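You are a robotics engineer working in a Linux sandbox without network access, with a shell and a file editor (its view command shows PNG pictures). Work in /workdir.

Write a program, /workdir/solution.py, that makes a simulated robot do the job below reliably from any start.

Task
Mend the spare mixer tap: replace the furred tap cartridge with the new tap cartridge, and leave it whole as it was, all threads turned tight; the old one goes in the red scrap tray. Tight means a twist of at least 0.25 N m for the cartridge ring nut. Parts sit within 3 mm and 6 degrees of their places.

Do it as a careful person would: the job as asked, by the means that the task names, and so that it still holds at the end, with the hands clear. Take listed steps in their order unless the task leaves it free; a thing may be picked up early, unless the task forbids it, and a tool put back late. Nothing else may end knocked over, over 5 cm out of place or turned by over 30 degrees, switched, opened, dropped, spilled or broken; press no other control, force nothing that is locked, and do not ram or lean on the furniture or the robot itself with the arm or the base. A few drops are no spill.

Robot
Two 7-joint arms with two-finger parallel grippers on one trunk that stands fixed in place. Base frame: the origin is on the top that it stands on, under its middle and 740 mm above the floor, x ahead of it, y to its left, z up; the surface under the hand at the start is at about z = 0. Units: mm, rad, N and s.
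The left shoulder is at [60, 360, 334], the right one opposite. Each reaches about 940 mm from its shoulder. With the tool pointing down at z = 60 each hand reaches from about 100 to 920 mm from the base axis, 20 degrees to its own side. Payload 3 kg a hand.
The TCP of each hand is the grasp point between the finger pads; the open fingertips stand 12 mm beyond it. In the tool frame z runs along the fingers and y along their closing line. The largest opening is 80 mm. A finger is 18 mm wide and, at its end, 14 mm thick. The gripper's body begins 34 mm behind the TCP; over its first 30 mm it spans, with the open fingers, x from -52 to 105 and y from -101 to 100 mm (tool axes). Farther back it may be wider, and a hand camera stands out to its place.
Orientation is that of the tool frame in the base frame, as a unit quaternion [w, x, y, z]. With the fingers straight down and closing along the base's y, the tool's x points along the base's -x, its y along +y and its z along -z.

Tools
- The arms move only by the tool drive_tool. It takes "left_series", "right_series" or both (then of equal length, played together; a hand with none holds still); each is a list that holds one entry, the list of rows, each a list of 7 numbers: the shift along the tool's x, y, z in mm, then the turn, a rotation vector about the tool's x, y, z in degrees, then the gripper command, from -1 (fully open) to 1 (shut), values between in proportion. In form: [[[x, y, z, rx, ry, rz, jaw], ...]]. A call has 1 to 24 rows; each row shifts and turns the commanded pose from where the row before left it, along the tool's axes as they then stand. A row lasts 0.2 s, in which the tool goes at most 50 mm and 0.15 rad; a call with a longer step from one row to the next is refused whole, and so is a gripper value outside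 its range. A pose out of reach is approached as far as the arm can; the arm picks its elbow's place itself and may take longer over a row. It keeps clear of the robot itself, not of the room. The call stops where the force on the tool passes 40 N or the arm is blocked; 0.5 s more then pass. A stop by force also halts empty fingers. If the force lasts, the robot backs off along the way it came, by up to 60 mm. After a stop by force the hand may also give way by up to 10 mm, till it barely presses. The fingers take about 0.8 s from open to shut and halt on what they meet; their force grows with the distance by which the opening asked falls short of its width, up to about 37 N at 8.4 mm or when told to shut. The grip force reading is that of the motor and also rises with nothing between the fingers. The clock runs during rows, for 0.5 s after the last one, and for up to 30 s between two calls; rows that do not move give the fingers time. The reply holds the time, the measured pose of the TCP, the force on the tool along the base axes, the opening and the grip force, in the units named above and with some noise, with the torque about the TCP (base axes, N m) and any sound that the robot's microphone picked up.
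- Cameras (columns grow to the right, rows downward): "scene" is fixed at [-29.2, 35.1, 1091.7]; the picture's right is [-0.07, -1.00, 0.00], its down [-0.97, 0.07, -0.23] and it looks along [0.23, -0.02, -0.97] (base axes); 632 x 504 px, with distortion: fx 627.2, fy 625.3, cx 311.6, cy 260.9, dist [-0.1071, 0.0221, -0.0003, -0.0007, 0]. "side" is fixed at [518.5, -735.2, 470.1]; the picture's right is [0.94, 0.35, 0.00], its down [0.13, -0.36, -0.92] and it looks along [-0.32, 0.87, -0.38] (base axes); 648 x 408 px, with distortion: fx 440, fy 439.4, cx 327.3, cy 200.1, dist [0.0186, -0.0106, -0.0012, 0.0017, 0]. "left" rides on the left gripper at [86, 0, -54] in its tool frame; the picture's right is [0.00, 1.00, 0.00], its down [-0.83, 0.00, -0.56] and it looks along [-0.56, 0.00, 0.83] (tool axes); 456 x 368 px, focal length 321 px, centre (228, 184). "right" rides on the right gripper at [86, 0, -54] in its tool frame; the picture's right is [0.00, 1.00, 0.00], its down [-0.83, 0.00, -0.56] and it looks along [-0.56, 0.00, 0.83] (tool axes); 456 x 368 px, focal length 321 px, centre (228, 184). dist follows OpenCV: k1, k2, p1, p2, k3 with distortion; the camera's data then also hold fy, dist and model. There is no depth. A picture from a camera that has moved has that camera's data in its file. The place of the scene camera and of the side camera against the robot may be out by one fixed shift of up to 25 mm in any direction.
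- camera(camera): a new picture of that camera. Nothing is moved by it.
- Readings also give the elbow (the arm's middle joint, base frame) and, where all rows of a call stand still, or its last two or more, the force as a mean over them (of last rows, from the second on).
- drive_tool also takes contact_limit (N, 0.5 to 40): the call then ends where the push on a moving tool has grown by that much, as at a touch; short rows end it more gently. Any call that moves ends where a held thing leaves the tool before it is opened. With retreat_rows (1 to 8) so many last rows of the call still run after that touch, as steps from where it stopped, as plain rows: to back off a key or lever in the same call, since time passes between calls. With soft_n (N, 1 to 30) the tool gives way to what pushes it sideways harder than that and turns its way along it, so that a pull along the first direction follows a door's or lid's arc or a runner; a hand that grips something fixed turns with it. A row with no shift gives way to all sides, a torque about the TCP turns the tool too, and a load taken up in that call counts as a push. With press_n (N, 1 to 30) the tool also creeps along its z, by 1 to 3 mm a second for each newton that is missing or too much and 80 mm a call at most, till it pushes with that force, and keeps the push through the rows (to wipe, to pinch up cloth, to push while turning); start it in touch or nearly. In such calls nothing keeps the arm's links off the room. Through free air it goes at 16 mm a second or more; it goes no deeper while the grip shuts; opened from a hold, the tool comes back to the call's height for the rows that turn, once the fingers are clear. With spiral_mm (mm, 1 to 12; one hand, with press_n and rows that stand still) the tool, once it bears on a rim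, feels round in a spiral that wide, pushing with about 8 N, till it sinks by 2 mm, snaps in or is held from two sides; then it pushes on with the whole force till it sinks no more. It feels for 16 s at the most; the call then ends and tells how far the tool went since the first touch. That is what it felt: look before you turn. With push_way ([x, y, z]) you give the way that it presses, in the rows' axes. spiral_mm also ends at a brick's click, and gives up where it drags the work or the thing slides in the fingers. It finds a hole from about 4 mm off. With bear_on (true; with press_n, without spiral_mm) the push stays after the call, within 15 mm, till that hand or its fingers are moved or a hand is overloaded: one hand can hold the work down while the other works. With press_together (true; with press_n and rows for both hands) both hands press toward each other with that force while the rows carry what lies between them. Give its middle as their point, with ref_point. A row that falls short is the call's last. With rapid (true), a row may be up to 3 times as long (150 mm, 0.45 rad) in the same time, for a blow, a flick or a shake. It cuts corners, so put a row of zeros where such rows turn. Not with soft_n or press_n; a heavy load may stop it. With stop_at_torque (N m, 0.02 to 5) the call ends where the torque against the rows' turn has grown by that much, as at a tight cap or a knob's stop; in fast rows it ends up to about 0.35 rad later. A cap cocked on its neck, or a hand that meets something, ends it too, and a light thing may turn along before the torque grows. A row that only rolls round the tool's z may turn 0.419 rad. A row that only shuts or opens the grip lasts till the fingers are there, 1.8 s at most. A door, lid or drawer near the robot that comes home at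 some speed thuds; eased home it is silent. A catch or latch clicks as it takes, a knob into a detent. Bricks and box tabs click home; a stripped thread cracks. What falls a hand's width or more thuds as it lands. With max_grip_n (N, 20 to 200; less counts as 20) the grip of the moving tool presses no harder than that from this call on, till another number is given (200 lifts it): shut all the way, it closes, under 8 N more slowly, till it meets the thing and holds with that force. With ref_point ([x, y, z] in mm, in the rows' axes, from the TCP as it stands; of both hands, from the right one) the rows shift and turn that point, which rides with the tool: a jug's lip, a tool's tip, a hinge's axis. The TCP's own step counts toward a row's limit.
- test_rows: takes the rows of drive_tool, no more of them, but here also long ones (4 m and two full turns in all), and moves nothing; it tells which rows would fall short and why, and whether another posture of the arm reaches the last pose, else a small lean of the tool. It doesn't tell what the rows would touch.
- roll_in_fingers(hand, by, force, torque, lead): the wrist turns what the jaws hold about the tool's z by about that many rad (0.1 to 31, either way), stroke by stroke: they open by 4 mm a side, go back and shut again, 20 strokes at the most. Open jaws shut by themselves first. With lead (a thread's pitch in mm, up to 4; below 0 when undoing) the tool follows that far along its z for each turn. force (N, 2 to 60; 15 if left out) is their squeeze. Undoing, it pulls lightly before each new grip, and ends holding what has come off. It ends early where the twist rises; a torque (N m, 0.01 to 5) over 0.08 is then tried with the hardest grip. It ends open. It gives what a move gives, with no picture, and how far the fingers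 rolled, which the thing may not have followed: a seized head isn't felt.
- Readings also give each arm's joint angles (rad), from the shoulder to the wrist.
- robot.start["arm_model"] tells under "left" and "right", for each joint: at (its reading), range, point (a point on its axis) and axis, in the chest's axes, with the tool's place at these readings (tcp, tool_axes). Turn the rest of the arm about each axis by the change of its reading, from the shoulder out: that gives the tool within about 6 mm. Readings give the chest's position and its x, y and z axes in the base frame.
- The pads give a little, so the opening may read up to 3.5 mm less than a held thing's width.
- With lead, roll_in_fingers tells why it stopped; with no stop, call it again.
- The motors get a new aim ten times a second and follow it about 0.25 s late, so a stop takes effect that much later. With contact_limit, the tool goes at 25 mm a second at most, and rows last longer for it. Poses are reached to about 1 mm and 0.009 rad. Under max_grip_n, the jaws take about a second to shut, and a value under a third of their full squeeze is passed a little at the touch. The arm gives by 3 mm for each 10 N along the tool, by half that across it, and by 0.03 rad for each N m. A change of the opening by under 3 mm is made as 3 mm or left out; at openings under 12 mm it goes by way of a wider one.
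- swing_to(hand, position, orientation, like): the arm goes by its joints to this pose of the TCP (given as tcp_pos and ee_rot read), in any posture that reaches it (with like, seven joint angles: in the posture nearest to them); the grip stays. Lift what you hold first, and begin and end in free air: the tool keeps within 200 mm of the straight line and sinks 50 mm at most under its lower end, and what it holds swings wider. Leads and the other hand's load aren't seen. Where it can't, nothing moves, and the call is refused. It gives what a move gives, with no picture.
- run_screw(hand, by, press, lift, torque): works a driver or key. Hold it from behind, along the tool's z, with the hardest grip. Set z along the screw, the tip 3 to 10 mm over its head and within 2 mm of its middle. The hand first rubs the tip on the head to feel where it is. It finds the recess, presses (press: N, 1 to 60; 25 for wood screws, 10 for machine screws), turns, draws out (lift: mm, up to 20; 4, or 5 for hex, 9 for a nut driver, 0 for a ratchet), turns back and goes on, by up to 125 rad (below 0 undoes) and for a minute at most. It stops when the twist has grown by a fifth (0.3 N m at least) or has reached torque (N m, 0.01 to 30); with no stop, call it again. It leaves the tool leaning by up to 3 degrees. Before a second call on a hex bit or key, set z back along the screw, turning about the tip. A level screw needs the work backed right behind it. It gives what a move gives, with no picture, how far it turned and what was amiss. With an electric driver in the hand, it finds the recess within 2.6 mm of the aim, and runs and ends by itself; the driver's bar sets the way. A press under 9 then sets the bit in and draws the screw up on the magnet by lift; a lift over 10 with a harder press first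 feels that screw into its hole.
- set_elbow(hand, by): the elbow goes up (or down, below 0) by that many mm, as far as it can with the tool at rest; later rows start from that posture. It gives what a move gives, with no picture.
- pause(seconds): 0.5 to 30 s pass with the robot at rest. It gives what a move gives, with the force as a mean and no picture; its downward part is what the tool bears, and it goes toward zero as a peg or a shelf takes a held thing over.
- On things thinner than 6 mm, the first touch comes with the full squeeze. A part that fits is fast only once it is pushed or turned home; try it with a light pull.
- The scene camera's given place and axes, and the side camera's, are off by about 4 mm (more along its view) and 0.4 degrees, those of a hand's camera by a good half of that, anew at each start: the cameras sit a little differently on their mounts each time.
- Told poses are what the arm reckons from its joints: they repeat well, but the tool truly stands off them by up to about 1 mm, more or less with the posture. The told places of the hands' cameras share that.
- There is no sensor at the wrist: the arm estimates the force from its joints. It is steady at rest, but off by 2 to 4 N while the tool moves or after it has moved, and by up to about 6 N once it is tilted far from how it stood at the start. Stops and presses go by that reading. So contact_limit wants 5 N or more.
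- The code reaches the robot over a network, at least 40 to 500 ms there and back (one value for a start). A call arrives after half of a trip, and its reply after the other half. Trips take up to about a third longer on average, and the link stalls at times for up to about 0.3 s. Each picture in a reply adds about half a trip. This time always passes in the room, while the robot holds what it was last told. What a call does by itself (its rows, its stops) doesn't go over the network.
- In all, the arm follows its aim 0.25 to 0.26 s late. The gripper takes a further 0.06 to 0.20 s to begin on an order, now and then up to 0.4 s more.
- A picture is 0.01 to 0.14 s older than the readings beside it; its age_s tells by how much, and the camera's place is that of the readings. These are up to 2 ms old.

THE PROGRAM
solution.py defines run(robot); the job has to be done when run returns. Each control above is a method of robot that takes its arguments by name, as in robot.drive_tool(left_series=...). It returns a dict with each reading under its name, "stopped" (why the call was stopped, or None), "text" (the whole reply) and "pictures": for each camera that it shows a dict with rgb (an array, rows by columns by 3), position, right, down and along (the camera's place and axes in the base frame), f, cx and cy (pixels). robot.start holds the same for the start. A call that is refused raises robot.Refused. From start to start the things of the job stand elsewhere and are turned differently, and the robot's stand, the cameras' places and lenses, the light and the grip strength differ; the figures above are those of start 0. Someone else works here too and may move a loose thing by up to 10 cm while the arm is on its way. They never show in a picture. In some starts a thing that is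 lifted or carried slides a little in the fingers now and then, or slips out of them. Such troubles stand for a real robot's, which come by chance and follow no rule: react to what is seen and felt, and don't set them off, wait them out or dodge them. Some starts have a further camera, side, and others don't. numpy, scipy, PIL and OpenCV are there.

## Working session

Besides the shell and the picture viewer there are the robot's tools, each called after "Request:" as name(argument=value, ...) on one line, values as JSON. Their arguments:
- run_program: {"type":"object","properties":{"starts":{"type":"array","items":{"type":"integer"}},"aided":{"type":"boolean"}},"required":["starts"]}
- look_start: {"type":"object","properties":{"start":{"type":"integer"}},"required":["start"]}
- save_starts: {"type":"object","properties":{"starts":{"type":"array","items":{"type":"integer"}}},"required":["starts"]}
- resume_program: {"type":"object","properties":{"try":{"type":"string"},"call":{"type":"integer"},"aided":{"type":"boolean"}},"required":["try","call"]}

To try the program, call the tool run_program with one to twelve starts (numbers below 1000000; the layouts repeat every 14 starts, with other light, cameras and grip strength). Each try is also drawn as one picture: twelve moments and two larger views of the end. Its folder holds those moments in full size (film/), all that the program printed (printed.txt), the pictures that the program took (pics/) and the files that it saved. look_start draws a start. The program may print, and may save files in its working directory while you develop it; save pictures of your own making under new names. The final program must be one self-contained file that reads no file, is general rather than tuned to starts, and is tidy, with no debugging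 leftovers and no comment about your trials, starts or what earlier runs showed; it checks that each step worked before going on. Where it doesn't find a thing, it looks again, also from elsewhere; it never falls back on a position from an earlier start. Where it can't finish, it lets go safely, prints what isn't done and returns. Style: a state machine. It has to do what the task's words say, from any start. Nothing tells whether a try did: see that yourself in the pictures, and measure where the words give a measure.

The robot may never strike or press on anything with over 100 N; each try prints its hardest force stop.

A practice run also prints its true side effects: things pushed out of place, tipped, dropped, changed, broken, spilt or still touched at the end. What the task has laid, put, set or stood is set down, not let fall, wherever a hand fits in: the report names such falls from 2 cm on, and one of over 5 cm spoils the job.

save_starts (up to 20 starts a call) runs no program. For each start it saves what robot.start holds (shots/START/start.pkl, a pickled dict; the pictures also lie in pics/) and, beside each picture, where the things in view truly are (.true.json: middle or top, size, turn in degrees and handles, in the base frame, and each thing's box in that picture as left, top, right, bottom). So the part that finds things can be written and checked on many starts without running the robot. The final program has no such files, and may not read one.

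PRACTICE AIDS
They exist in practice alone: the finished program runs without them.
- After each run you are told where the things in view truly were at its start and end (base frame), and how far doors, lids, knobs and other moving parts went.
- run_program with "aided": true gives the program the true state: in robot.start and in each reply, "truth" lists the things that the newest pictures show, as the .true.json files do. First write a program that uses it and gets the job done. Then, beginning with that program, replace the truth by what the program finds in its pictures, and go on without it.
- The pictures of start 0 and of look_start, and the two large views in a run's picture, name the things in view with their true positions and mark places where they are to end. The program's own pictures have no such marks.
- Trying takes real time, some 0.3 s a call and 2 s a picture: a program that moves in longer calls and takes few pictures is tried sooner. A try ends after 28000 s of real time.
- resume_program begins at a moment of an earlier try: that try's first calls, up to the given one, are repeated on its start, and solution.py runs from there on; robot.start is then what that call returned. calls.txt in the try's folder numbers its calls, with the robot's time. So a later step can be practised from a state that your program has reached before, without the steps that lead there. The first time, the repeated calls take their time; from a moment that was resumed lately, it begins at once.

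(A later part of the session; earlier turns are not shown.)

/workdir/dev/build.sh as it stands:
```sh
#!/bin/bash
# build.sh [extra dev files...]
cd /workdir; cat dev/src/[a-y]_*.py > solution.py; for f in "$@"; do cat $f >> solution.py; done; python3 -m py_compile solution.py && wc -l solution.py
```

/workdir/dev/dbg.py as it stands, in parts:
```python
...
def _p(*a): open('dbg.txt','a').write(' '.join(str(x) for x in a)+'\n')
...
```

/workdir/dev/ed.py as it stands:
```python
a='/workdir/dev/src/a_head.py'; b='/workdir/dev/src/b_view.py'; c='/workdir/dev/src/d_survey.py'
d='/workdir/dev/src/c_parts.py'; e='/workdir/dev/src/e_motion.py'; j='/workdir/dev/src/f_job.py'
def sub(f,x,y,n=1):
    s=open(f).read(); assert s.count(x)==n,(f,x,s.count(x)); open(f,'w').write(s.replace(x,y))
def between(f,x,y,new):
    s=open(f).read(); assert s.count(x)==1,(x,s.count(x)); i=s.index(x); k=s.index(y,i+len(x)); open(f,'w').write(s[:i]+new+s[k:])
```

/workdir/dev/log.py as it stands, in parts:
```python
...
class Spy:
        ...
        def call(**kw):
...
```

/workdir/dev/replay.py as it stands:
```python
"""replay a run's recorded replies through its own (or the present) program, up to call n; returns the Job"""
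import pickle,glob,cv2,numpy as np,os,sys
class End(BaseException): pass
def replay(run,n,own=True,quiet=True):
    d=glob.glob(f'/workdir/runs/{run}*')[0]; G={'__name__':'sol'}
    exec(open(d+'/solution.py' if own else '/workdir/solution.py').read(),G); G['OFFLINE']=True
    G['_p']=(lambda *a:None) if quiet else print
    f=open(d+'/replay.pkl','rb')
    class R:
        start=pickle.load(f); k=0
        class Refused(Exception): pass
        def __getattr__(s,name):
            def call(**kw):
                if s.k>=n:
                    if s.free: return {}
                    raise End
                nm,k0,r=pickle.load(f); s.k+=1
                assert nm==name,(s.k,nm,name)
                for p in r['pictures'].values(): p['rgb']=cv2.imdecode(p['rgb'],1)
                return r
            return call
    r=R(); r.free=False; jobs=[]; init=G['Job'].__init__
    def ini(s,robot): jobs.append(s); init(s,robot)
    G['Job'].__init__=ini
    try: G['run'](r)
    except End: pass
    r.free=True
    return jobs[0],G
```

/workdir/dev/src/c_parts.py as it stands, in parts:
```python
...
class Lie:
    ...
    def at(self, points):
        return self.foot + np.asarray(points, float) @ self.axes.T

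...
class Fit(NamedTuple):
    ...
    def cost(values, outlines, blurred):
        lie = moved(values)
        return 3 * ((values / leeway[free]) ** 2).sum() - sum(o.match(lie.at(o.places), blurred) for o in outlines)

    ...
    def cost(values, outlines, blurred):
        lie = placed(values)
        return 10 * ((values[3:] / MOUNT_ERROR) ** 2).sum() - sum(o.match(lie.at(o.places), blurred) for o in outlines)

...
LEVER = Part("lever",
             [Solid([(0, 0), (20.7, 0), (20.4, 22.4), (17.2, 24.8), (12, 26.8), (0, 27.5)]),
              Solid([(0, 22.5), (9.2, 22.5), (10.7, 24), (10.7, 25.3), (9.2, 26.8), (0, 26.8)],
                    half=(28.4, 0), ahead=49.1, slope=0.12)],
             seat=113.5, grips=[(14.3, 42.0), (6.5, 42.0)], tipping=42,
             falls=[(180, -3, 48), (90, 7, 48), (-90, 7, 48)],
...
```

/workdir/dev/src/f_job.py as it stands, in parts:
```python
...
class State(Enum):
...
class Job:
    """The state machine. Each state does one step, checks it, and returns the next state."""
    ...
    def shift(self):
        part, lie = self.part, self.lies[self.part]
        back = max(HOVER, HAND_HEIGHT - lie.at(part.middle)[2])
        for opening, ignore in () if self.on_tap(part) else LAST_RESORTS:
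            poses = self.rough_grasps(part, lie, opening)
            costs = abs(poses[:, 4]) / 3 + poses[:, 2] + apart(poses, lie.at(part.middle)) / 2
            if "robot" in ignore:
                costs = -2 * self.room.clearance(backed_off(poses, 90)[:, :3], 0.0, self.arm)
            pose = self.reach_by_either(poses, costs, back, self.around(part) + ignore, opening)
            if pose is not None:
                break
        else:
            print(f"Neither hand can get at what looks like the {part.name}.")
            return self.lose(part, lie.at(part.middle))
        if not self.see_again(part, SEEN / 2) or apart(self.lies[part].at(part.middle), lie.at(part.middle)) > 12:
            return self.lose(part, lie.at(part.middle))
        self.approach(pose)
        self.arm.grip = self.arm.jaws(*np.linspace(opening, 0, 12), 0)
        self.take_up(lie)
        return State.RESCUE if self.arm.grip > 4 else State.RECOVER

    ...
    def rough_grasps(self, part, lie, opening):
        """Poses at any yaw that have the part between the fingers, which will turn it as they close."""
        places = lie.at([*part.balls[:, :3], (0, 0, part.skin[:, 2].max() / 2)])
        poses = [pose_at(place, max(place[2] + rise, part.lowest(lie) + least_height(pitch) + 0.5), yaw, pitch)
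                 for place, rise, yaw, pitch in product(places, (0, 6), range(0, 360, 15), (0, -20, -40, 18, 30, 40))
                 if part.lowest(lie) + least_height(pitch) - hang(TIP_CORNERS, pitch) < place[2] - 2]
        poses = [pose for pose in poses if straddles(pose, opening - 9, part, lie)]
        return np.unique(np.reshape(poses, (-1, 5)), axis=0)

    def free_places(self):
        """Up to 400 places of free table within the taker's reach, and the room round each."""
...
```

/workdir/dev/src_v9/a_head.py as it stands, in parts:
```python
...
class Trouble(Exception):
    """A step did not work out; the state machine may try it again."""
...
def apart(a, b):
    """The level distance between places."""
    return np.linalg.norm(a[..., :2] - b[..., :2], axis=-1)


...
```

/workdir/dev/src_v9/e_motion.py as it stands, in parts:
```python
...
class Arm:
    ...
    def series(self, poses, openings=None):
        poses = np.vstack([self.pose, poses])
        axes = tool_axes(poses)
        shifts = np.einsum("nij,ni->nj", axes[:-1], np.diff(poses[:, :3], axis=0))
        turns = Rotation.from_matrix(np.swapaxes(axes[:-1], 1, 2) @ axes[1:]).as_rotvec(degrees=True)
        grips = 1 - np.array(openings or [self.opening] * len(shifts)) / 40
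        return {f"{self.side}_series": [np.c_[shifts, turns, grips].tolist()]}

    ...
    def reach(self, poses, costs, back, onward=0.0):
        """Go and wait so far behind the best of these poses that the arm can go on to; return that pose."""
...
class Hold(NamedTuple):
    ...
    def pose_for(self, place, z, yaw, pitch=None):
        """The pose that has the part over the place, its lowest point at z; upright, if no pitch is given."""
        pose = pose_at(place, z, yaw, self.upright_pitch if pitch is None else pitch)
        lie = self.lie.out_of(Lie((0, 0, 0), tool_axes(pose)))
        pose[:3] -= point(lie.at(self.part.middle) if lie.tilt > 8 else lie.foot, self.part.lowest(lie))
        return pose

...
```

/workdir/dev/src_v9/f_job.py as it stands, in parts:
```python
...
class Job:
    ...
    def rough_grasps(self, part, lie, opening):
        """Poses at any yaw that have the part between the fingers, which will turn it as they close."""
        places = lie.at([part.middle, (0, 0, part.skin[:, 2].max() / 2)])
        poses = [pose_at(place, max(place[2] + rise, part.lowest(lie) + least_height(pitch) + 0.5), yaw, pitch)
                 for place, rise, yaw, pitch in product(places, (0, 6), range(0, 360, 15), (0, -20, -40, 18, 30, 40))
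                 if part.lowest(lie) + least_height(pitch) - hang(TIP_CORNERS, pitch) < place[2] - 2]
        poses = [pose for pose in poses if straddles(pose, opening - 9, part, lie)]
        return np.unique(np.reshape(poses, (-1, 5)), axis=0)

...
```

```bash
cd /workdir/runs/097_start109; sed -n 1,60p dbg.txt | cut -c1-200; echo ...; grep -n -E "SHIFT|PRINT|confirm  l|RESCUE" dbg.txt | head -50 | cut -c1-140
```

```text
  1 pic scene ['_survey', 'run'] 
1 t907 FETCH lever left
1 t907 SHIFT lever left
  3 drive l t913 [422.9 570.4 429.9] 30.3 -0.3 F[ 1.   0.8 -2.4] Mz0.16 o80.0 g0 q3 -0.0  ['stops so far: 1, the hardest at 40 N']
  4 swing l t914 [424.  570.  430.2] 30.1 -0.1 F[ 0.1  0.6 -2.9] Mz0.11 o80.0 g0 q3 -0.0  ['stops so far: 1, the hardest at 40 N']
  5 drive r t916 [330.  -38.4 429.9] 49.9 -0.2 F[ 1.8 -0.6  0.2] Mz0.29 o61.9 g0 q3 0.0  ['stops so far: 1, the hardest at 40 N']
  6 test short ['row 10, 11 (row 10: the arm would meet the other arm; short by 38.0 mm and 0.122 rad; no clear posture reaches the last pose from here; it does with
  7 test short ['row 10, 11 (row 10: the arm would meet the other arm; short by 38.0 mm and 0.244 rad; no clear posture reaches the last pose from here; it does with
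  8 test short ['row 10, 11 (row 10: the arm would meet the other arm; short by 51.0 mm and 0.14 rad; no clear posture reaches the last pose from here; it does with 
  9 test short ['row 10, 11 (row 10: the arm would meet the other arm; short by 51.0 mm and 0.035 rad; no clear posture reaches the last pose from here; it does with
  10 test short ['row 10, 11 (row 10: the arm would meet the other arm; short by 51.0 mm and 0.279 rad; no clear posture reaches the last pose from here; it does with
    10 make_room False  
  11 drive r t920 [330.  -38.3 429.9] 49.9 -0.2 F[ 1.8 -0.5  0.2] Mz0.3 o80.0 g0 q3 0.0  ['stops so far: 1, the hardest at 40 N']
  12 test short ["row 11 (row 11: the arm would meet the robot's body; short by 19.0 mm and 0.0 rad; no clear posture reaches the last pose from here; it does with th
  13 test short ["row 11 (row 11: the arm would meet the robot's body; short by 19.0 mm and 0.0 rad; no clear posture reaches the last pose from here; it does with th
  14 test short ["row 11 (row 11: the arm would meet the robot's body; short by 19.0 mm and 0.0 rad; no clear posture reaches the last pose from here; it does with th
  15 test short ['row 9, 10, 11 (row 9: the arm would meet the other arm; short by 48.0 mm and 0.838 rad; no clear posture reaches the last pose from here; it does wi
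  16 test short ["row 11 (row 11: the arm would meet the robot's body; short by 16.0 mm and 0.0 rad; no clear posture reaches the last pose from here; it does with th
  17 test short ['row 8, 9, 10, 11 (row 8: the arm would meet the other arm; short by 15.0 mm and 0.122 rad; no clear posture reaches the last pose from here; it does
  18 test short ["row 11 (row 11: the arm would meet the robot's body; short by 16.0 mm and 0.0 rad; no clear posture reaches the last pose from here; it does with th
  19 test short ['row 9, 10, 11 (row 9: the arm would meet the other arm; short by 47.0 mm and 0.82 rad; no clear posture reaches the last pose from here; it does wit
    19 make_room False  
  20 drive r t926 [330.  -38.4 429.9] 49.9 -0.2 F[ 1.8 -0.5  0.2] Mz0.3 o80.0 g0 q3 0.0  ['stops so far: 1, the hardest at 40 N']
  21 test short ['row 8, 10, 11 (row 8: the arm would meet the other arm; short by 18.0 mm and 0.035 rad; no clear posture reaches the last pose from here)']
  22 test short ['row 8, 9, 10, 11 (row 8: the arm would meet the other arm; short by 33.0 mm and 0.017 rad; no clear posture reaches the last pose from here)']
  23 test short ['row 8, 9, 10, 11 (row 8: the arm would meet the other arm; short by 35.0 mm and 0.035 rad; no clear posture reaches the last pose from here)']
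  24 test short ['row 8, 9, 10, 11 (row 8: the arm would meet the other arm; short by 32.0 mm and 0.052 rad; no clear posture reaches the last pose from here)']
  25 test short ['row 10, 11 (row 10: the arm would meet the other arm; short by 51.0 mm and 0.0 rad; no clear posture reaches the last pose from here)']
  26 test short ['row 10, 11 (row 10: the arm would meet the other arm; short by 51.0 mm and 0.035 rad; no clear posture reaches the last pose from here)']
  27 test short ['row 10, 11 (row 10: the arm would meet the other arm; short by 51.0 mm and 0.105 rad; no clear posture reaches the last pose from here)']
  28 test short ['row 10, 11 (row 10: the arm would meet the other arm; short by 37.0 mm and 0.262 rad; no clear posture reaches the last pose from here)']
  29 test short ['row 10, 11 (row 10: the arm would meet the other arm; short by 51.0 mm and 0.314 rad; no clear posture reaches the last pose from here)']
  30 test short ['row 10, 11 (row 10: the arm would meet the other arm; short by 51.0 mm and 0.035 rad; no clear posture reaches the last pose from here)']
  31 test short ['row 10, 11 (row 10: the arm would meet the other arm; short by 51.0 mm and 0.681 rad; no clear posture reaches the last pose from here)']
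  32 test short ["row 11 (row 11: the arm would meet the robot's body; short by 79.0 mm and 0.0 rad; no clear posture reaches the last pose from here; it does with th
  33 test short ["row 11 (row 11: the arm would meet the robot's body; short by 86.0 mm and 0.0 rad; no clear posture reaches the last pose from here; it does with th
  34 test short ["row 11 (row 11: the arm would meet the robot's body; short by 79.0 mm and 0.0 rad; no clear posture reaches the last pose from here; it does with th
  35 test short ["row 12 (row 12: the arm would meet the robot's body; short by 83.0 mm and 0.0 rad; no clear posture reaches the last pose from here; it does with th
  36 test short ["row 12 (row 12: the arm would meet the robot's body; short by 84.0 mm and 0.0 rad; no clear posture reaches the last pose from here; it does with th
  37 test short ["row 11 (row 11: the arm would meet the robot's body; short by 50.0 mm and 0.0 rad; no clear posture reaches the last pose from here; it does with th
  38 test short ["row 11 (row 11: the arm would meet the robot's body; short by 50.0 mm and 0.0 rad; no clear posture reaches the last pose from here; it does with th
  39 test short ["row 11 (row 11: the arm would meet the robot's body; short by 50.0 mm and 0.0 rad; no clear posture reaches the last pose from here; it does with th
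  40 test short ["row 13 (row 13: the arm would meet the robot's body; short by 50.0 mm and 0.0 rad; no clear posture reaches the last pose from here; it does with th
  41 test short ["row 13 (row 13: the arm would meet the robot's body; short by 50.0 mm and 0.0 rad; no clear posture reaches the last pose from here; it does with th
  42 test short ['row 8, 9, 10, 11 (row 8: the arm would meet the other arm; short by 26.0 mm and 0.017 rad; no clear posture reaches the last pose from here)']
  43 test short ['row 8, 9, 10, 11 (row 8: the arm would meet the other arm; short by 27.0 mm and 0.035 rad; no clear posture reaches the last pose from here)']
  44 test short ['row 8, 9, 10, 11 (row 8: the arm would meet the other arm; short by 23.0 mm and 0.035 rad; no clear posture reaches the last pose from here)']
  45 test short ['row 9, 10, 11 (row 9: the arm would meet the other arm; short by 37.0 mm and 0.297 rad; no clear posture reaches the last pose from here; it does wi
  46 test short ['row 9, 10, 11 (row 9: the arm would meet the other arm; short by 22.0 mm and 0.157 rad; no clear posture reaches the last pose from here; it does wi
  47 test short ['row 9, 10, 11 (row 9: the arm would meet the other arm; short by 50.0 mm and 0.052 rad; no clear posture reaches the last pose from here; it does wi
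  48 test short ['row 10, 11 (row 10: the arm would meet the other arm; short by 50.0 mm and 0.803 rad; no clear posture reaches the last pose from here; it does with
    48 make_room False  
   PRINT Neither hand can get at what looks like the lever.
   PRINT Looking for the lever.
48 t926 SEARCH lever right
  50 drive r t946 [381.9 -90.3 429.8] 40.1 -0.1 F[0.  1.5 0.9] Mz0.03 o80.0 g0 q3 -0.0  ['stops so far: 1, the hardest at 40 N']
  51 swing r t947 [381.3 -90.4 429.6] 40.0 -0.0 F[-0.4  1.1  0. ] Mz-0.01 o80.0 g0 q3 0.0  ['stops so far: 1, the hardest at 40 N']
  52 drive l t948 [424.  570.  430.2] 30.1 -0.1 F[-0.6  1.1 -2.1] Mz0.14 o80.0 g0 q3 -0.0  ['stops so far: 1, the hardest at 40 N']
  54 drive l t952 [172.8 171.7 185.7] -45.2 -29.9 F[ 2.1 -0.2  0.4] Mz-0.04 o80.0 g0 q3 0.6  ['stops so far: 1, the hardest at 40 N']
  55 set_e l t954 [173.1 171.7 185.9] -45.0 -29.9 F[ 1.8  0.6 -1.2] Mz-0.03 o80.0 g0 q3 0.4  ['stops so far: 1, the hardest at 40 N']
...
3:1 t907 SHIFT lever left
53:   PRINT Neither hand can get at what looks like the lever.
54:   PRINT Looking for the lever.
69:    63 confirm  lever [166.1 179.4   5. ] h88 t2 share 0.43
71:63 t972 SHIFT lever left
137:   PRINT Neither hand can get at what looks like the lever.
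138:   PRINT Looking for the lever.
152:    139 confirm  lever [166.3 179.8   4.9] h88 t2 share 0.45
154:139 t1049 SHIFT lever left
215:   PRINT Neither hand can get at what looks like the lever.
216:   PRINT Looking for the lever.
297:    282 confirm  lever [165.1 113.3  24.7] h-111 t90 share 0.25
299:282 t1247 SHIFT lever left
300:   PRINT Neither hand can get at what looks like the lever.
301:   PRINT Looking for the lever.
310:    290 confirm  lever [164.  117.6  24.7] h-108 t90 share 0.24
312:290 t1262 SHIFT lever left
313:   PRINT Neither hand can get at what looks like the lever.
314:   PRINT Looking for the lever.
324:    299 confirm  lever [163.4 118.2  24.7] h-108 t90 share 0.28
326:299 t1280 SHIFT lever left
327:   PRINT Neither hand can get at what looks like the lever.
328:   PRINT Looking for the lever.
337:    307 confirm  lever [158.8 114.2  21.4] h32 t82 share 0.28
339:307 t1296 SHIFT lever left
347:   PRINT Looking for the old cartridge.
348:   PRINT shift: something is in the way of the lever
366:328 t1334 SHIFT lever left
377:   PRINT Looking for the lever.
391:    350 confirm  lever [168.  198.3   4. ] h49 t0 share 0.48
393:350 t1385 SHIFT lever left
399:   PRINT Looking for the old cartridge.
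400:   PRINT shift: something is in the way of the lever
420:371 t1423 SHIFT lever left
427:   PRINT Looking for the old cartridge.
428:   PRINT shift: something is in the way of the lever
449:394 t1462 SHIFT lever left
459:   PRINT Looking for the old cartridge.
460:   PRINT shift: something is in the way of the lever
482:421 t1510 SHIFT lever left
493:   PRINT Looking for the old cartridge.
494:   PRINT shift: something is in the way of the lever
703:   PRINT Giving up: the old cartridge is nowhere to be found within reach.
705:   PRINT Not done: the lever is not fitted
```

View /workdir/runs/097_start109/film.png

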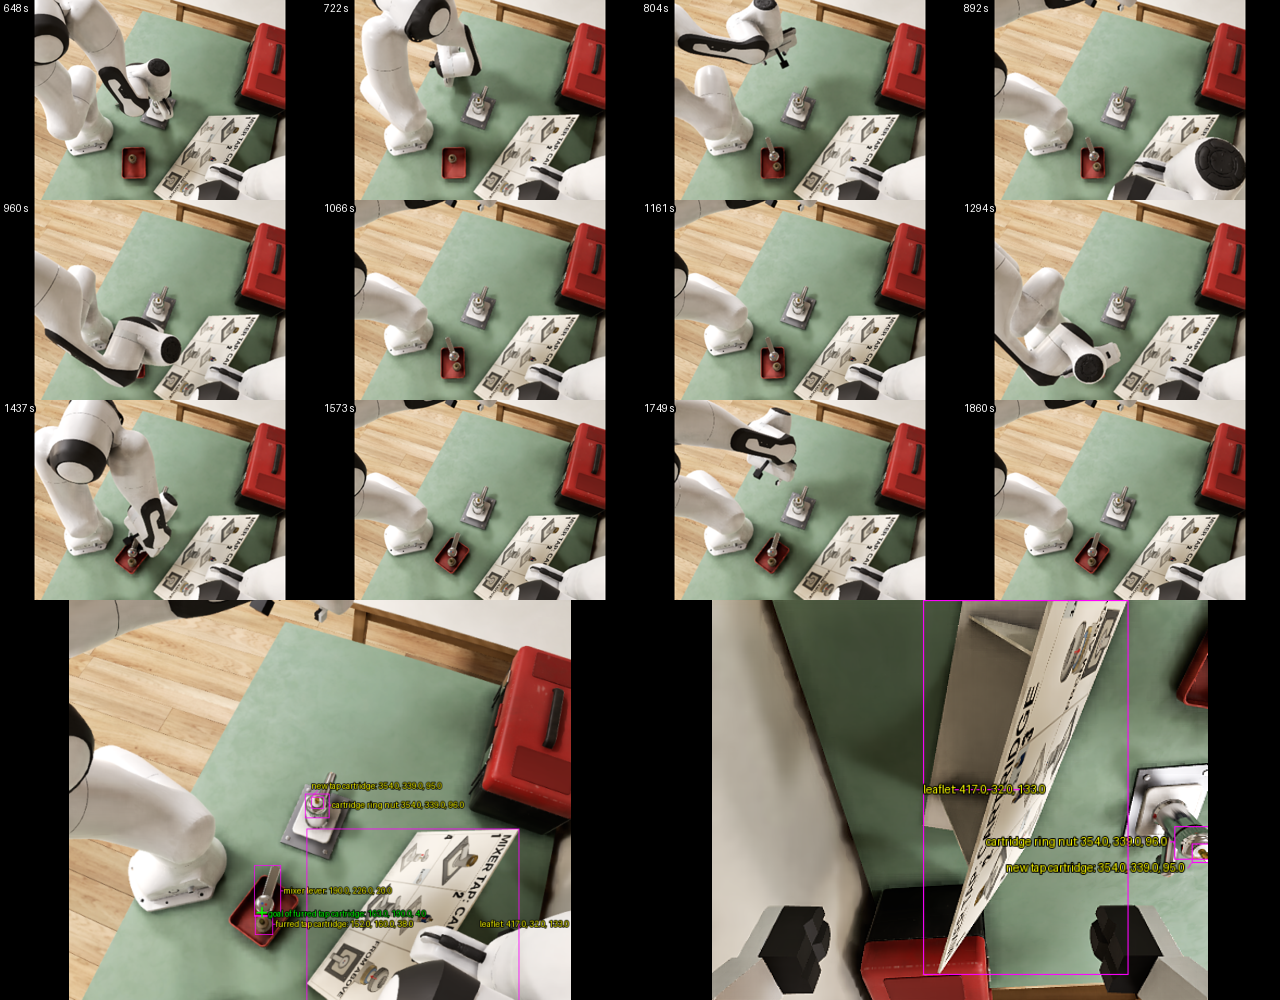

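```bash
cd /workdir/dev; grep -n -E "^[0-9]+ t[0-9]+ (FETCH|MOUNT|PARK) lever" ../runs/095_start324/dbg.txt ../runs/095_start326/dbg.txt; cat > /tmp/x.py <<'E'
from ed import *
sub(j,"""        places = lie.at([*part.balls[:, :3], (0, 0, part.skin[:, 2].max() / 2)])""","""        on_edge = 45 < lie.tilt < 135       # the lever's handle is too thin to be felt between the fingers then
        places = lie.at([*part.balls[:1 if on_edge else None, :3], (0, 0, part.skin[:, 2].max() / 2)])""")
E
PYTHONPATH=. python3 /tmp/x.py
cat > exp_handle.py <<'E'

_rg=Job.rough_grasps; _ft=Job.fetch; _k=[0]
def _rough(J,part,lie,opening):
    P=_rg(J,part,lie,opening); want=(38,58,78,38,58,78)[_k[0]-1]
    return P[abs(apart(P,lie.foot)-want)<5]
Job.rough_grasps=_rough
def _fetch(J):
    if _k[0]<5: _k[0]+=1; return State.SHIFT
    return _ft(J)
Job.fetch=_fetch
E
```

```text
../runs/095_start324/dbg.txt:50:66 t76 FETCH lever right
../runs/095_start324/dbg.txt:61:74 t92 PARK lever right
../runs/095_start324/dbg.txt:404:392 t598 FETCH lever right
../runs/095_start324/dbg.txt:418:403 t615 MOUNT lever right
../runs/095_start326/dbg.txt:50:66 t84 FETCH lever right
../runs/095_start326/dbg.txt:62:75 t105 PARK lever right
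../runs/095_start326/dbg.txt:401:389 t648 FETCH lever right
../runs/095_start326/dbg.txt:415:400 t666 MOUNT lever right
```

```bash
cd /workdir/dev; python3 mkstate.py 095_start324 392 FETCH && ./build.sh dev/log.py dev/dbg.py dev/state.py dev/exp_handle.py
```

```text
ok 42463
2131 solution.py
```

Request:
resume_program(try="095_start324", call=392)

```text
start 324: the program ran to its end; ended at 855 s after 156 calls; force stops 0; side effects: none; picture: runs/098_start324/film.png
truly, at the start (base frame, mm): new tap cartridge middle [336.0, 303.0, 34.0], turned -82.0 degrees; cartridge ring nut middle [210.0, 290.0, 96.0], turned -180.0 degrees; mixer lever middle [210.0, 324.0, 129.0], turned -180.0 degrees; scrap dish top [205.0, -210.0, 4.0], turned -90.0 degrees; hobby tool box lid middle [634.0, 640.0, 167.0], turned to -0.0 degrees (shut 0.0, open 105.0); leaflet middle [547.0, 103.0, 133.0], turned -82.0 degrees; hobby tool box middle [635.0, 640.0, 62.0], turned -90.0 degrees; third socket switch middle [759.0, -255.0, 287.0], turned to -7.0 degrees (shut -7.0, open 7.0); fourth socket switch middle [759.0, -285.0, 287.0], turned to 7.0 degrees (shut -7.0, open 7.0)
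truly, at the end (base frame, mm): new tap cartridge middle [210.0, 289.0, 95.0], turned -173.0 degrees; cartridge ring nut middle [210.0, 290.0, 97.0], turned -114.0 degrees; mixer lever middle [209.0, 324.0, 129.0], turned -179.0 degrees; furred tap cartridge middle [195.0, -218.0, 38.0], turned 84.0 degrees; scrap dish top [205.0, -210.0, 4.0], turned -90.0 degrees; fourth socket switch middle [759.0, -285.0, 287.0], turned to 7.0 degrees (shut -7.0, open 7.0); third socket switch middle [759.0, -255.0, 287.0], turned to -7.0 degrees (shut -7.0, open 7.0)
truly, parts that move: hobby tool box lid turns from 0 (shut) to 105 (open) degrees: -0 at the start, -0 to -0 on the way, -0 at the end; third socket switch turns from -7 (shut) to 7 (open) degrees: -7 at the start, -7 to -7 on the way, -7 at the end; fourth socket switch turns from -7 (shut) to 7 (open) degrees: 7 at the start, 7 to 7 on the way, 7 at the end
Looking for the lever.
Looking for the lever.
Looking for the lever.
Looking for the lever.
Looking for the lever.
The tap has its new cartridge, and the old one is in the scrap tray.
```

```bash
cd /workdir; grep -v -E '^  [0-9]+ (pic|set_e|swing|test)' runs/098_start324/dbg.txt | cut -c1-130 | head -120
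```

```text
1 t598 SHIFT lever right
  2 drive r t600 [210.8 290.6 161.9] 167.7 0.2 F[ 1.   0.2 -0.1] Mz0.11 o61.7 g0 q3 0.3  
  5 drive r t604 [267.4 144.1 116.4] 75.4 -0.2 F[0.4 0.2 0.4] Mz-0.17 o61.7 g0 q3 -0.0  
  6 drive r t605 [266.  144.2 114.9] 74.9 -0.3 F[-0.5  0.5  0.2] Mz0.15 o61.7 g0 q3 -0.0  
    7 see_again True lever [236.2 122.3   0. ] h36 t0 share 0.40
  8 drive r t610 [265.9 143.6  23.2] 74.9 -0.3 F[ 0.9 -0.   1.1] Mz-0.01 o61.7 g0 q3 -0.0  
  9 drive r t611 [266.6 144.3  24.2] 74.9 -0.3 F[-0.5  0.4  0.6] Mz-0.04 o61.7 g0 q3 -0.0  
  10 drive r t616 [266.8 144.2  23.9] 74.9 -0.3 F[-0.8  0.8  1. ] Mz-0.02 o21.5 g32 q3 -0.0  
10 t616 RESCUE lever right
  11 drive r t618 [267.4 144.3  84.4] 74.9 -0.3 F[-0.2 -0.8 -1.9] Mz0.0 o21.5 g32 q3 -0.1  
  13 drive r t619 [255.2 132.3  58.4] 74.9 -0.3 F[ 0.2  0.2 -1.1] Mz0.08 o21.5 g32 q3 -0.0  
  14 drive r t622 [254.9 132.2  23.7] 74.9 -0.3 F[0.6 0.  1.1] Mz0.14 o21.5 g32 q3 -0.0 stopped in row 14 (right hand): the force 
  15 drive r t623 [254.9 132.2  23.7] 74.9 -0.3 F[0.8 0.1 1. ] Mz0.13 o21.7 g20 q3 -0.0  
  16 drive r t625 [254.8 132.2  23.6] 74.9 -0.3 F[0.8 0.1 0.8] Mz0.13 o47.8 g0 q3 -0.0  
  17 drive r t626 [254.6 132.   59. ] 74.9 -0.2 F[-0.3  0.7 -0.1] Mz0.23 o47.8 g0 q3 -0.0  
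  18 drive r t627 [255.2 132.1 106. ] 74.9 -0.2 F[-0.1 -0.2 -0.2] Mz-0.05 o47.8 g0 q3 -0.0  
   PRINT Looking for the lever.
18 t627 SEARCH lever right
  19 drive r t629 [255.2 132.1 105.9] 74.9 -0.2 F[-0.1 -0.2 -0.1] Mz-0.06 o79.7 g0 q3 -0.0  
  21 drive r t630 [234.7  55.8 167.5] 74.9 0.3 F[ 0.3  0.9 -0.3] Mz0.07 o79.7 g0 q3 -0.0  
    22 guesses  [([245.0, 91.0, -0.0], 0)] share 0.06
  23 drive r t636 [234.9  56.3 168. ] 74.9 0.1 F[0.3 0.5 0. ] Mz0.08 o79.7 g0 q3 -0.0  
  25 drive r t639 [222.1  91.5 105.3] 0.0 0.2 F[-0.1 -0.9 -0.4] Mz0.13 o79.7 g0 q3 -0.1  
    26 confirm  lever [243.9  91.4  -0. ] h75 t0 share 0.35
26 t639 SHIFT lever right
  27 drive r t641 [221.9  91.2 105.3] 0.0 0.2 F[ 0.2 -0.1 -0.5] Mz0.12 o61.7 g0 q3 -0.1  
  29 drive r t644 [259.4 147.7 118. ] 75.2 0.1 F[-0.3  0.4  0.7] Mz-0.02 o61.7 g0 q3 0.1  
    30 see_again True lever [244.3  92.2   0. ] h75 t0 share 0.52
  31 drive r t649 [259.6 148.   26. ] 75.0 0.1 F[-0.5 -0.4  0. ] Mz0.13 o61.7 g0 q3 0.1  
  32 drive r t650 [259.  147.2  26.2] 75.0 0.1 F[-0.1 -0.2 -0.3] Mz0.13 o61.7 g0 q3 0.1  
  33 drive r t654 [258.9 147.3  26. ] 75.0 0.1 F[-0.  -0.2 -0.1] Mz0.14 o0.0 g23 q3 0.1  
33 t654 RECOVER lever right
  34 drive r t654 [258.9 147.3  26. ] 75.0 0.1 F[-0.1 -0.2  0. ] Mz0.13 o0.0 g24 q3 0.1  
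   PRINT Looking for the lever.
  35 drive r t656 [258.9 147.3  26. ] 75.0 0.1 F[-0.  -0.2  0. ] Mz0.13 o40.0 g0 q3 0.1  
  36 drive r t657 [259.2 147.   56.3] 74.9 0.2 F[-0.9  0.2  0.4] Mz-0.01 o40.0 g0 q3 0.1  
  37 drive r t659 [258.8 146.7  96.5] 75.0 0.1 F[0.2 0.7 0.1] Mz-0.01 o40.0 g0 q3 0.1  
37 t659 SEARCH lever right
  38 drive r t661 [258.8 146.7  96.5] 75.0 0.1 F[ 0.2  0.7 -0. ] Mz-0.01 o80.0 g0 q3 0.1  
  40 drive r t662 [223.1  14.9 167.8] 74.9 0.4 F[ 0.   1.9 -0.5] Mz0.03 o80.0 g0 q3 0.1  
    41 guesses  [([271.0, 8.0, 0.0], 0)] share -0.03
  42 drive r t669 [223.1  15.3 167.6] 75.0 0.2 F[ 0.1  1.4 -0.3] Mz0.03 o80.0 g0 q3 0.1  
  44 drive r t672 [286.7  -8.9 105.4] 135.2 0.0 F[-0.4  1.   0.6] Mz0.12 o80.0 g0 q3 0.0  
    45 confirm  lever [271.6   7.6   0. ] h66 t0 share 0.44
45 t672 SHIFT lever right
  46 drive r t674 [286.6  -9.  105.5] 135.0 -0.0 F[-0.4  0.9  0.7] Mz0.12 o62.0 g0 q3 0.0  
  48 drive r t677 [301.9  78.6 119.7] 59.9 0.1 F[-0.1  0.6  1.1] Mz0.05 o62.0 g0 q3 -0.1  
  49 drive r t678 [303.4  78.6 119.5] 60.1 0.1 F[ 0.7 -0.1  0.8] Mz-0.02 o62.0 g0 q3 -0.1  
    50 see_again True lever [271.5   7.8   0. ] h67 t0 share 0.49
  51 drive r t683 [303.5  78.9  27.6] 60.1 0.1 F[-0.5  0.5  0.6] Mz0.02 o62.0 g0 q3 -0.1  
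  52 drive r t684 [302.4  79.6  27.6] 60.1 0.1 F[-0.2  0.1  0. ] Mz0.0 o62.0 g0 q3 -0.1  
  53 drive r t687 [302.4  79.5  27.6] 60.1 0.2 F[-0.4  0.1 -0.1] Mz0.05 o21.5 g33 q3 -0.1  
53 t687 RESCUE lever right
  54 drive r t690 [302.4  79.   87.9] 60.1 -0.1 F[ 0.2  0.5 -0.5] Mz-0.14 o21.5 g33 q3 -0.1  
  56 drive r t691 [303.4  86.   62.3] 60.1 -0.1 F[-0.2 -0.1 -0.7] Mz0.0 o21.5 g33 q3 -0.1  
  57 drive r t695 [303.1  86.6  16.9] 60.1 -0.2 F[0.5 1.3 3.5] Mz0.04 o21.6 g33 q3 -0.1  
  58 drive r t696 [303.   86.5  16.9] 60.1 -0.2 F[-0.3 -0.2  1.2] Mz0.03 o21.7 g20 q3 -0.1  
  59 drive r t698 [303.   86.4  16.8] 60.1 -0.2 F[-0.4 -0.3  0.9] Mz0.02 o47.8 g0 q3 -0.1  
  60 drive r t699 [303.3  86.   50.3] 60.1 -0.1 F[0.3 1.4 1.1] Mz0.02 o47.8 g0 q3 -0.1  
  61 drive r t700 [303.3  85.8 106.1] 60.1 -0.2 F[0.3 1.5 1. ] Mz0.04 o47.8 g0 q3 -0.1  
  62 drive r t701 [303.   85.6 104.9] 59.7 0.0 F[0.  0.8 0.8] Mz-0.01 o47.8 g0 q3 -0.1  
   PRINT Looking for the lever.
62 t701 SEARCH lever right
  63 drive r t703 [303.   85.6 104.8] 59.7 0.0 F[0.1 0.6 0.8] Mz-0.01 o79.7 g0 q3 -0.1  
  65 drive r t704 [263.6  17.4 167. ] 59.7 0.4 F[0.  0.1 0.3] Mz-0.07 o79.7 g0 q3 -0.1  
    66 guesses  [([262.0, 15.0, 0.0], 0), ([467.0, 2.0, 27.0], 177)] share 0.05
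  67 drive r t711 [263.8  17.5 166.9] 59.7 0.1 F[0.2 0.3 0.6] Mz-0.06 o79.7 g0 q3 -0.1  
  69 drive r t714 [277.4  -1.2 104. ] 135.2 0.2 F[0.2 0.3 1.2] Mz-0.06 o79.7 g0 q3 -0.1  
  70 drive r t715 [278.8  -1.2 104.8] 134.5 -0.3 F[-0.1  0.2 -0.4] Mz-0.14 o79.7 g0 q3 -0.1  
    71 confirm  lever [262.5  15.    0. ] h60 t0 share 0.43
71 t715 SHIFT lever right
  72 drive r t718 [278.8  -1.2 104.8] 134.5 -0.3 F[-0.3  0.1 -0.3] Mz-0.15 o61.7 g0 q3 -0.1  
  74 drive r t721 [282.   48.  115.2] 59.4 0.0 F[0.4 2.2 1.1] Mz-0.17 o61.7 g0 q3 -0.2  
    75 see_again True lever [262.4  15.2   0. ] h60 t0 share 0.59
  76 drive r t726 [281.9  47.7  24.1] 59.5 -0.1 F[ 0.3 -0.1  0.3] Mz-0.02 o61.7 g0 q3 -0.1  
  77 drive r t729 [281.9  47.7  24. ] 59.5 -0.1 F[0.4 0.  0.5] Mz0.0 o21.7 g33 q3 -0.1  
77 t729 RESCUE lever right
  78 drive r t731 [281.8  48.3  84.4] 59.5 0.0 F[ 0.6  0.8 -1.1] Mz0.1 o21.7 g32 q3 -0.2  
  80 drive r t732 [291.7  46.5  58.5] 59.5 0.0 F[ 0.3  0.4 -1.1] Mz0.09 o21.7 g33 q3 -0.2  
  81 drive r t736 [292.   47.6  24.1] 59.5 0.0 F[ 0.4 -0.1  0.2] Mz0.01 o21.7 g33 q3 -0.1 stopped in row 14 (right hand): the forc
  82 drive r t737 [291.5  46.7  23.9] 59.5 0.0 F[ 1.1 -0.2 -0.5] Mz0.01 o21.8 g20 q3 -0.1  
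  83 drive r t739 [291.5  46.7  23.8] 59.5 0.0 F[ 1.2 -0.4 -0.8] Mz0.02 o47.9 g0 q3 -0.1  
  84 drive r t740 [291.4  46.6  58.9] 59.5 0.0 F[-0.1 -0.2  0.3] Mz0.04 o47.9 g0 q3 -0.2  
  85 drive r t741 [291.4  46.8 104.7] 59.5 0.0 F[ 0.3  0.3 -0.6] Mz0.0 o47.9 g0 q3 -0.2  
   PRINT Looking for the lever.
85 t741 SEARCH lever right
  86 drive r t742 [291.4  46.8 104.6] 59.5 0.0 F[ 0.4  0.3 -0.4] Mz0.0 o79.9 g0 q3 -0.2  
  88 drive r t744 [252.2 -21.5 167.3] 60.0 0.2 F[0.5 1.2 0.9] Mz0.09 o79.9 g0 q3 -0.2  
  89 drive r t745 [252.9 -20.2 168.3] 60.0 0.0 F[0.6 1.4 0.6] Mz0.15 o79.9 g0 q3 -0.2  
    90 guesses  [([273.0, 13.0, 0.0], 0)] share 0.11
  91 drive r t756 [252.9 -20.2 168.2] 60.0 0.0 F[0.6 1.7 0.6] Mz0.16 o79.9 g0 q3 -0.2  
  93 drive r t758 [289.2  -2.3 105. ] 135.4 -0.2 F[0.2 0.2 1.6] Mz0.13 o79.9 g0 q3 -0.2  
    94 confirm  lever [272.8  13.5   0. ] h59 t0 share 0.41
94 t758 SHIFT lever right
  95 drive r t761 [288.9  -2.1 105.1] 135.2 -0.3 F[-0.1  0.5  1.8] Mz0.14 o61.9 g0 q3 -0.2  
  97 drive r t764 [302.8  63.5 116.9] 59.8 -0.3 F[0.2 0.5 1.5] Mz-0.06 o61.9 g0 q3 -0.4  
    98 see_again True lever [272.4  13.9   0. ] h59 t0 share 0.58
  99 drive r t768 [302.9  63.2  25. ] 60.0 -0.2 F[-0.3  1.1  1.7] Mz0.13 o61.9 g0 q3 -0.3  
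  100 drive r t770 [303.   63.3  26.7] 60.0 -0.2 F[-0.2  1.   0.9] Mz0.1 o61.9 g0 q3 -0.3  
  101 drive r t773 [303.   63.3  26.6] 60.0 0.1 F[0.4 1.1 0.9] Mz0.04 o21.7 g33 q3 -0.3  
101 t773 RESCUE lever right
  102 drive r t776 [303.   62.8  86.5] 60.1 -0.0 F[ 1.3  0.5 -0.2] Mz-0.03 o21.7 g32 q3 -0.4  
  104 drive r t777 [289.9  51.   61.9] 60.0 -0.0 F[ 0.7  1.1 -0.4] Mz0.13 o21.7 g32 q3 -0.3  
  105 drive r t780 [289.9  51.7  25.8] 60.1 -0.0 F[ 0.5 -0.5  1.6] Mz0.07 o21.6 g33 q3 -0.3 stopped in row 14 (right hand): the fo
  106 drive r t781 [289.8  52.   26.5] 60.1 -0.0 F[ 0.2 -0.   1. ] Mz0.13 o21.8 g21 q3 -0.3  
  107 drive r t783 [290.2  51.8  26.3] 60.1 0.1 F[ 0.6 -0.2  1.2] Mz0.1 o47.8 g0 q3 -0.3  
  108 drive r t784 [289.8  51.4  61.3] 60.1 0.1 F[0.8 0.2 1.1] Mz-0.05 o47.8 g0 q3 -0.3  
  109 drive r t786 [289.6  51.2 105.8] 60.1 0.2 F[ 0.6 -0.1  1.3] Mz0.17 o47.8 g0 q3 -0.4  
   PRINT Looking for the lever.
109 t786 SEARCH lever right
  110 drive r t787 [289.7  51.3 105.8] 60.1 0.1 F[ 0.7 -0.2  1.3] Mz0.19 o79.8 g0 q3 -0.4  
  112 drive r t788 [250.4 -16.9 168.6] 60.0 0.3 F[-0.6  0.8 -0.5] Mz0.05 o79.8 g0 q3 -0.5  
  113 drive r t789 [250.9 -15.7 167.6] 60.0 -0.3 F[ 0.6 -0.1  0. ] Mz0.09 o79.8 g0 q3 -0.5  
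    114 guesses  [([262.0, 1.0, 0.0], 0), ([474.0, 47.0, 27.0], 177)] share -0.00
  115 drive r t798 [250.9 -15.7 167.6] 60.1 -0.4 F[0.5 0.1 0.3] Mz0.09 o79.8 g0 q3 -0.5  
  117 drive r t801 [278.1 -15.1 104.8] 135.4 -0.4 F[0.  0.  1.2] Mz0.01 o79.8 g0 q3 -0.5  
    118 confirm  lever [261.8   0.7   0. ] h60 t0 share 0.45
118 t801 FETCH lever right
  119 drive r t803 [278.1 -15.  105. ] 135.1 -0.4 F[ 0.  -0.1  1.1] Mz0.03 o75.8 g0 q3 -0.5  
  121 drive r t805 [262.    1.2 104.6] 83.5 -0.6 F[1.  1.2 1. ] Mz0.03 o75.8 g0 q3 -0.6  
```

```bash
cd /workdir/dev; cat > /tmp/x.py <<'E'
from ed import *
sub(j,"""        on_edge = 45 < lie.tilt < 135       # the lever's handle is too thin to be felt between the fingers then
        places = lie.at([*part.balls[:1 if on_edge else None, :3], (0, 0, part.skin[:, 2].max() / 2)])""","""        places = lie.at([part.middle, (0, 0, part.skin[:, 2].max() / 2)])""")
sub(j," + apart(poses, lie.at(part.middle)) / 2\n","\n")
E
PYTHONPATH=. python3 /tmp/x.py; diff -r src_v9 src
cat > exp_lay.py <<'E'

# lay the lever down on its side or on its top again and again, and let the program stand it up
_mt=Job.mount; _n=[0]; _rng=np.random.default_rng(5)
def _mount(J):
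    if J.part is LEVER and abs(J.hold.upright_pitch)<14 and _n[0]<10:
        _n[0]+=1; arm=J.arm
        places,room=J.free_places(); places=places[np.argsort(-room)[:40]]
        P=np.array([J.hold.pose_for(p,_rng.uniform(60,110),y,_rng.uniform(-60,-35)) for p in places[_rng.permutation(len(places))[:6]] for y in range(0,360,30)])
        pose=arm.reach(P,arm.cost(P,0)+_rng.uniform(0,30,len(P)),0); _p('   DROPPED',J.part.name,pose)
        if pose is not None:
            arm.call('drive_tool',**arm.series(np.array([arm.pose]*6),[arm.grip+4]*3+[0]*3)); raise Trouble('dropped')
    return _mt(J)
Job.mount=_mount; Job.TROUBLES=40; Job.STEPS=400
E
python3 mkstate.py 095_start109 365 FETCH && ./build.sh dev/log.py dev/dbg.py dev/state.py dev/exp_lay.py
```

```text
diff -r src_v9/c_parts.py src/c_parts.py
246c246
<              seat=113.5, grips=[(14.3, 42.0), (4.0, 42.0)], tipping=42,
---
>              seat=113.5, grips=[(14.3, 42.0), (6.5, 42.0)], tipping=42,
diff -r src_v9/f_job.py src/f_job.py
234c234
<         return State.DECIDE
---
>         return State.DECIDE if self.see_again(part, SEEN / 2) else self.lose(part, lie.foot)
315c315
<         for _ in range(45):     # in short turns, since long ones wind the arm up against its joint limits
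---
>         for _ in range(45):     # in short turns, which keep the hand within the yaws that it has room for
ok 46275
2133 solution.py
```

Request:
resume_program(try="095_start109", call=365)

```text
start 109: the program ran to its end; ended at 2805 s after 1133 calls; force stops 1, the hardest at 40 N; side effects: mixer lever was dropped, not set down; picture: runs/099_start109/film.png
truly, at the start (base frame, mm): new tap cartridge middle [280.0, 215.0, 34.0], turned -126.0 degrees; cartridge ring nut middle [354.0, 339.0, 96.0], turned 135.0 degrees; mixer lever middle [377.0, 363.0, 129.0], turned 135.0 degrees; scrap dish top [158.0, 157.0, 4.0], turned -112.0 degrees; leaflet middle [417.0, 32.0, 133.0], turned -151.0 degrees; hobby tool box lid middle [901.0, 287.0, 167.0], turned to -0.0 degrees (shut 0.0, open 105.0)
truly, at the end (base frame, mm): new tap cartridge middle [354.0, 339.0, 95.0], turned -81.0 degrees; cartridge ring nut middle [354.0, 339.0, 96.0], turned 146.0 degrees; mixer lever middle [377.0, 364.0, 129.0], turned 136.0 degrees; furred tap cartridge middle [159.0, 172.0, 38.0], turned 74.0 degrees; scrap dish top [158.0, 157.0, 4.0], turned -112.0 degrees; third socket switch middle [356.0, -434.0, 287.0], turned to -7.0 degrees (shut -7.0, open 7.0); leaflet middle [417.0, 32.0, 133.0], turned -151.0 degrees; fourth socket switch middle [335.0, -455.0, 287.0], turned to 7.0 degrees (shut -7.0, open 7.0)
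truly, parts that move: hobby tool box lid turns from 0 (shut) to 105 (open) degrees: -0 at the start, -0 to -0 on the way, -0 at the end; third socket switch turns from -7 (shut) to 7 (open) degrees: -7 at the start, -7 to -7 on the way, -7 at the end; fourth socket switch turns from -7 (shut) to 7 (open) degrees: 7 at the start, 7 to 7 on the way, 7 at the end
Looking for the lever.
Looking for the lever.
mount: the part has slipped
Looking for the lever.
fetch: the part has slipped
Looking for the lever.
fetch: the part has slipped
Looking for the lever.
mount: the part has slipped
Looking for the lever.
mount: the part has slipped
Looking for the lever.
park: the part has slipped
Looking for the lever.
fetch: something is in the way of the lever
Looking for the lever.
Looking for the lever.
park: the lever has touched something on its way down
Looking for the lever.
fetch: something is in the way of the lever
Looking for the lever.
mount: dropped
Looking for the lever.
fetch: the part has slipped
Looking for the lever.
mount: dropped
Looking for the lever.
mount: dropped
Looking for the lever.
Looking for the lever.
mount: dropped
Looking for the lever.
shift: something is in the way of the lever
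Looking for the lever.
park: the part has slipped
Looking for the lever.
Looking for the lever.
fetch: something is in the way of the lever
fetch: something is in the way of the lever
Looking for the lever.
Looking for the lever.
mount: dropped
Looking for the lever.
Looking for the lever.
mount: dropped
Looking for the lever.
mount: dropped
Looking for the lever.
Looking for the lever.
park: the lever has touched something on its way down
Looking for the lever.
fetch: something is in the way of the lever
fetch: something is in the way of the lever
fetch: something is in the way of the lever
Looking for the lever.
park: the part has slipped
Looking for the lever.
park: the lever has touched something on its way down
park: the part has slipped
Looking for the lever.
fetch: something is in the way of the lever
Looking for the lever.
The tap has its new cartridge, and the old one is in the scrap tray.
```

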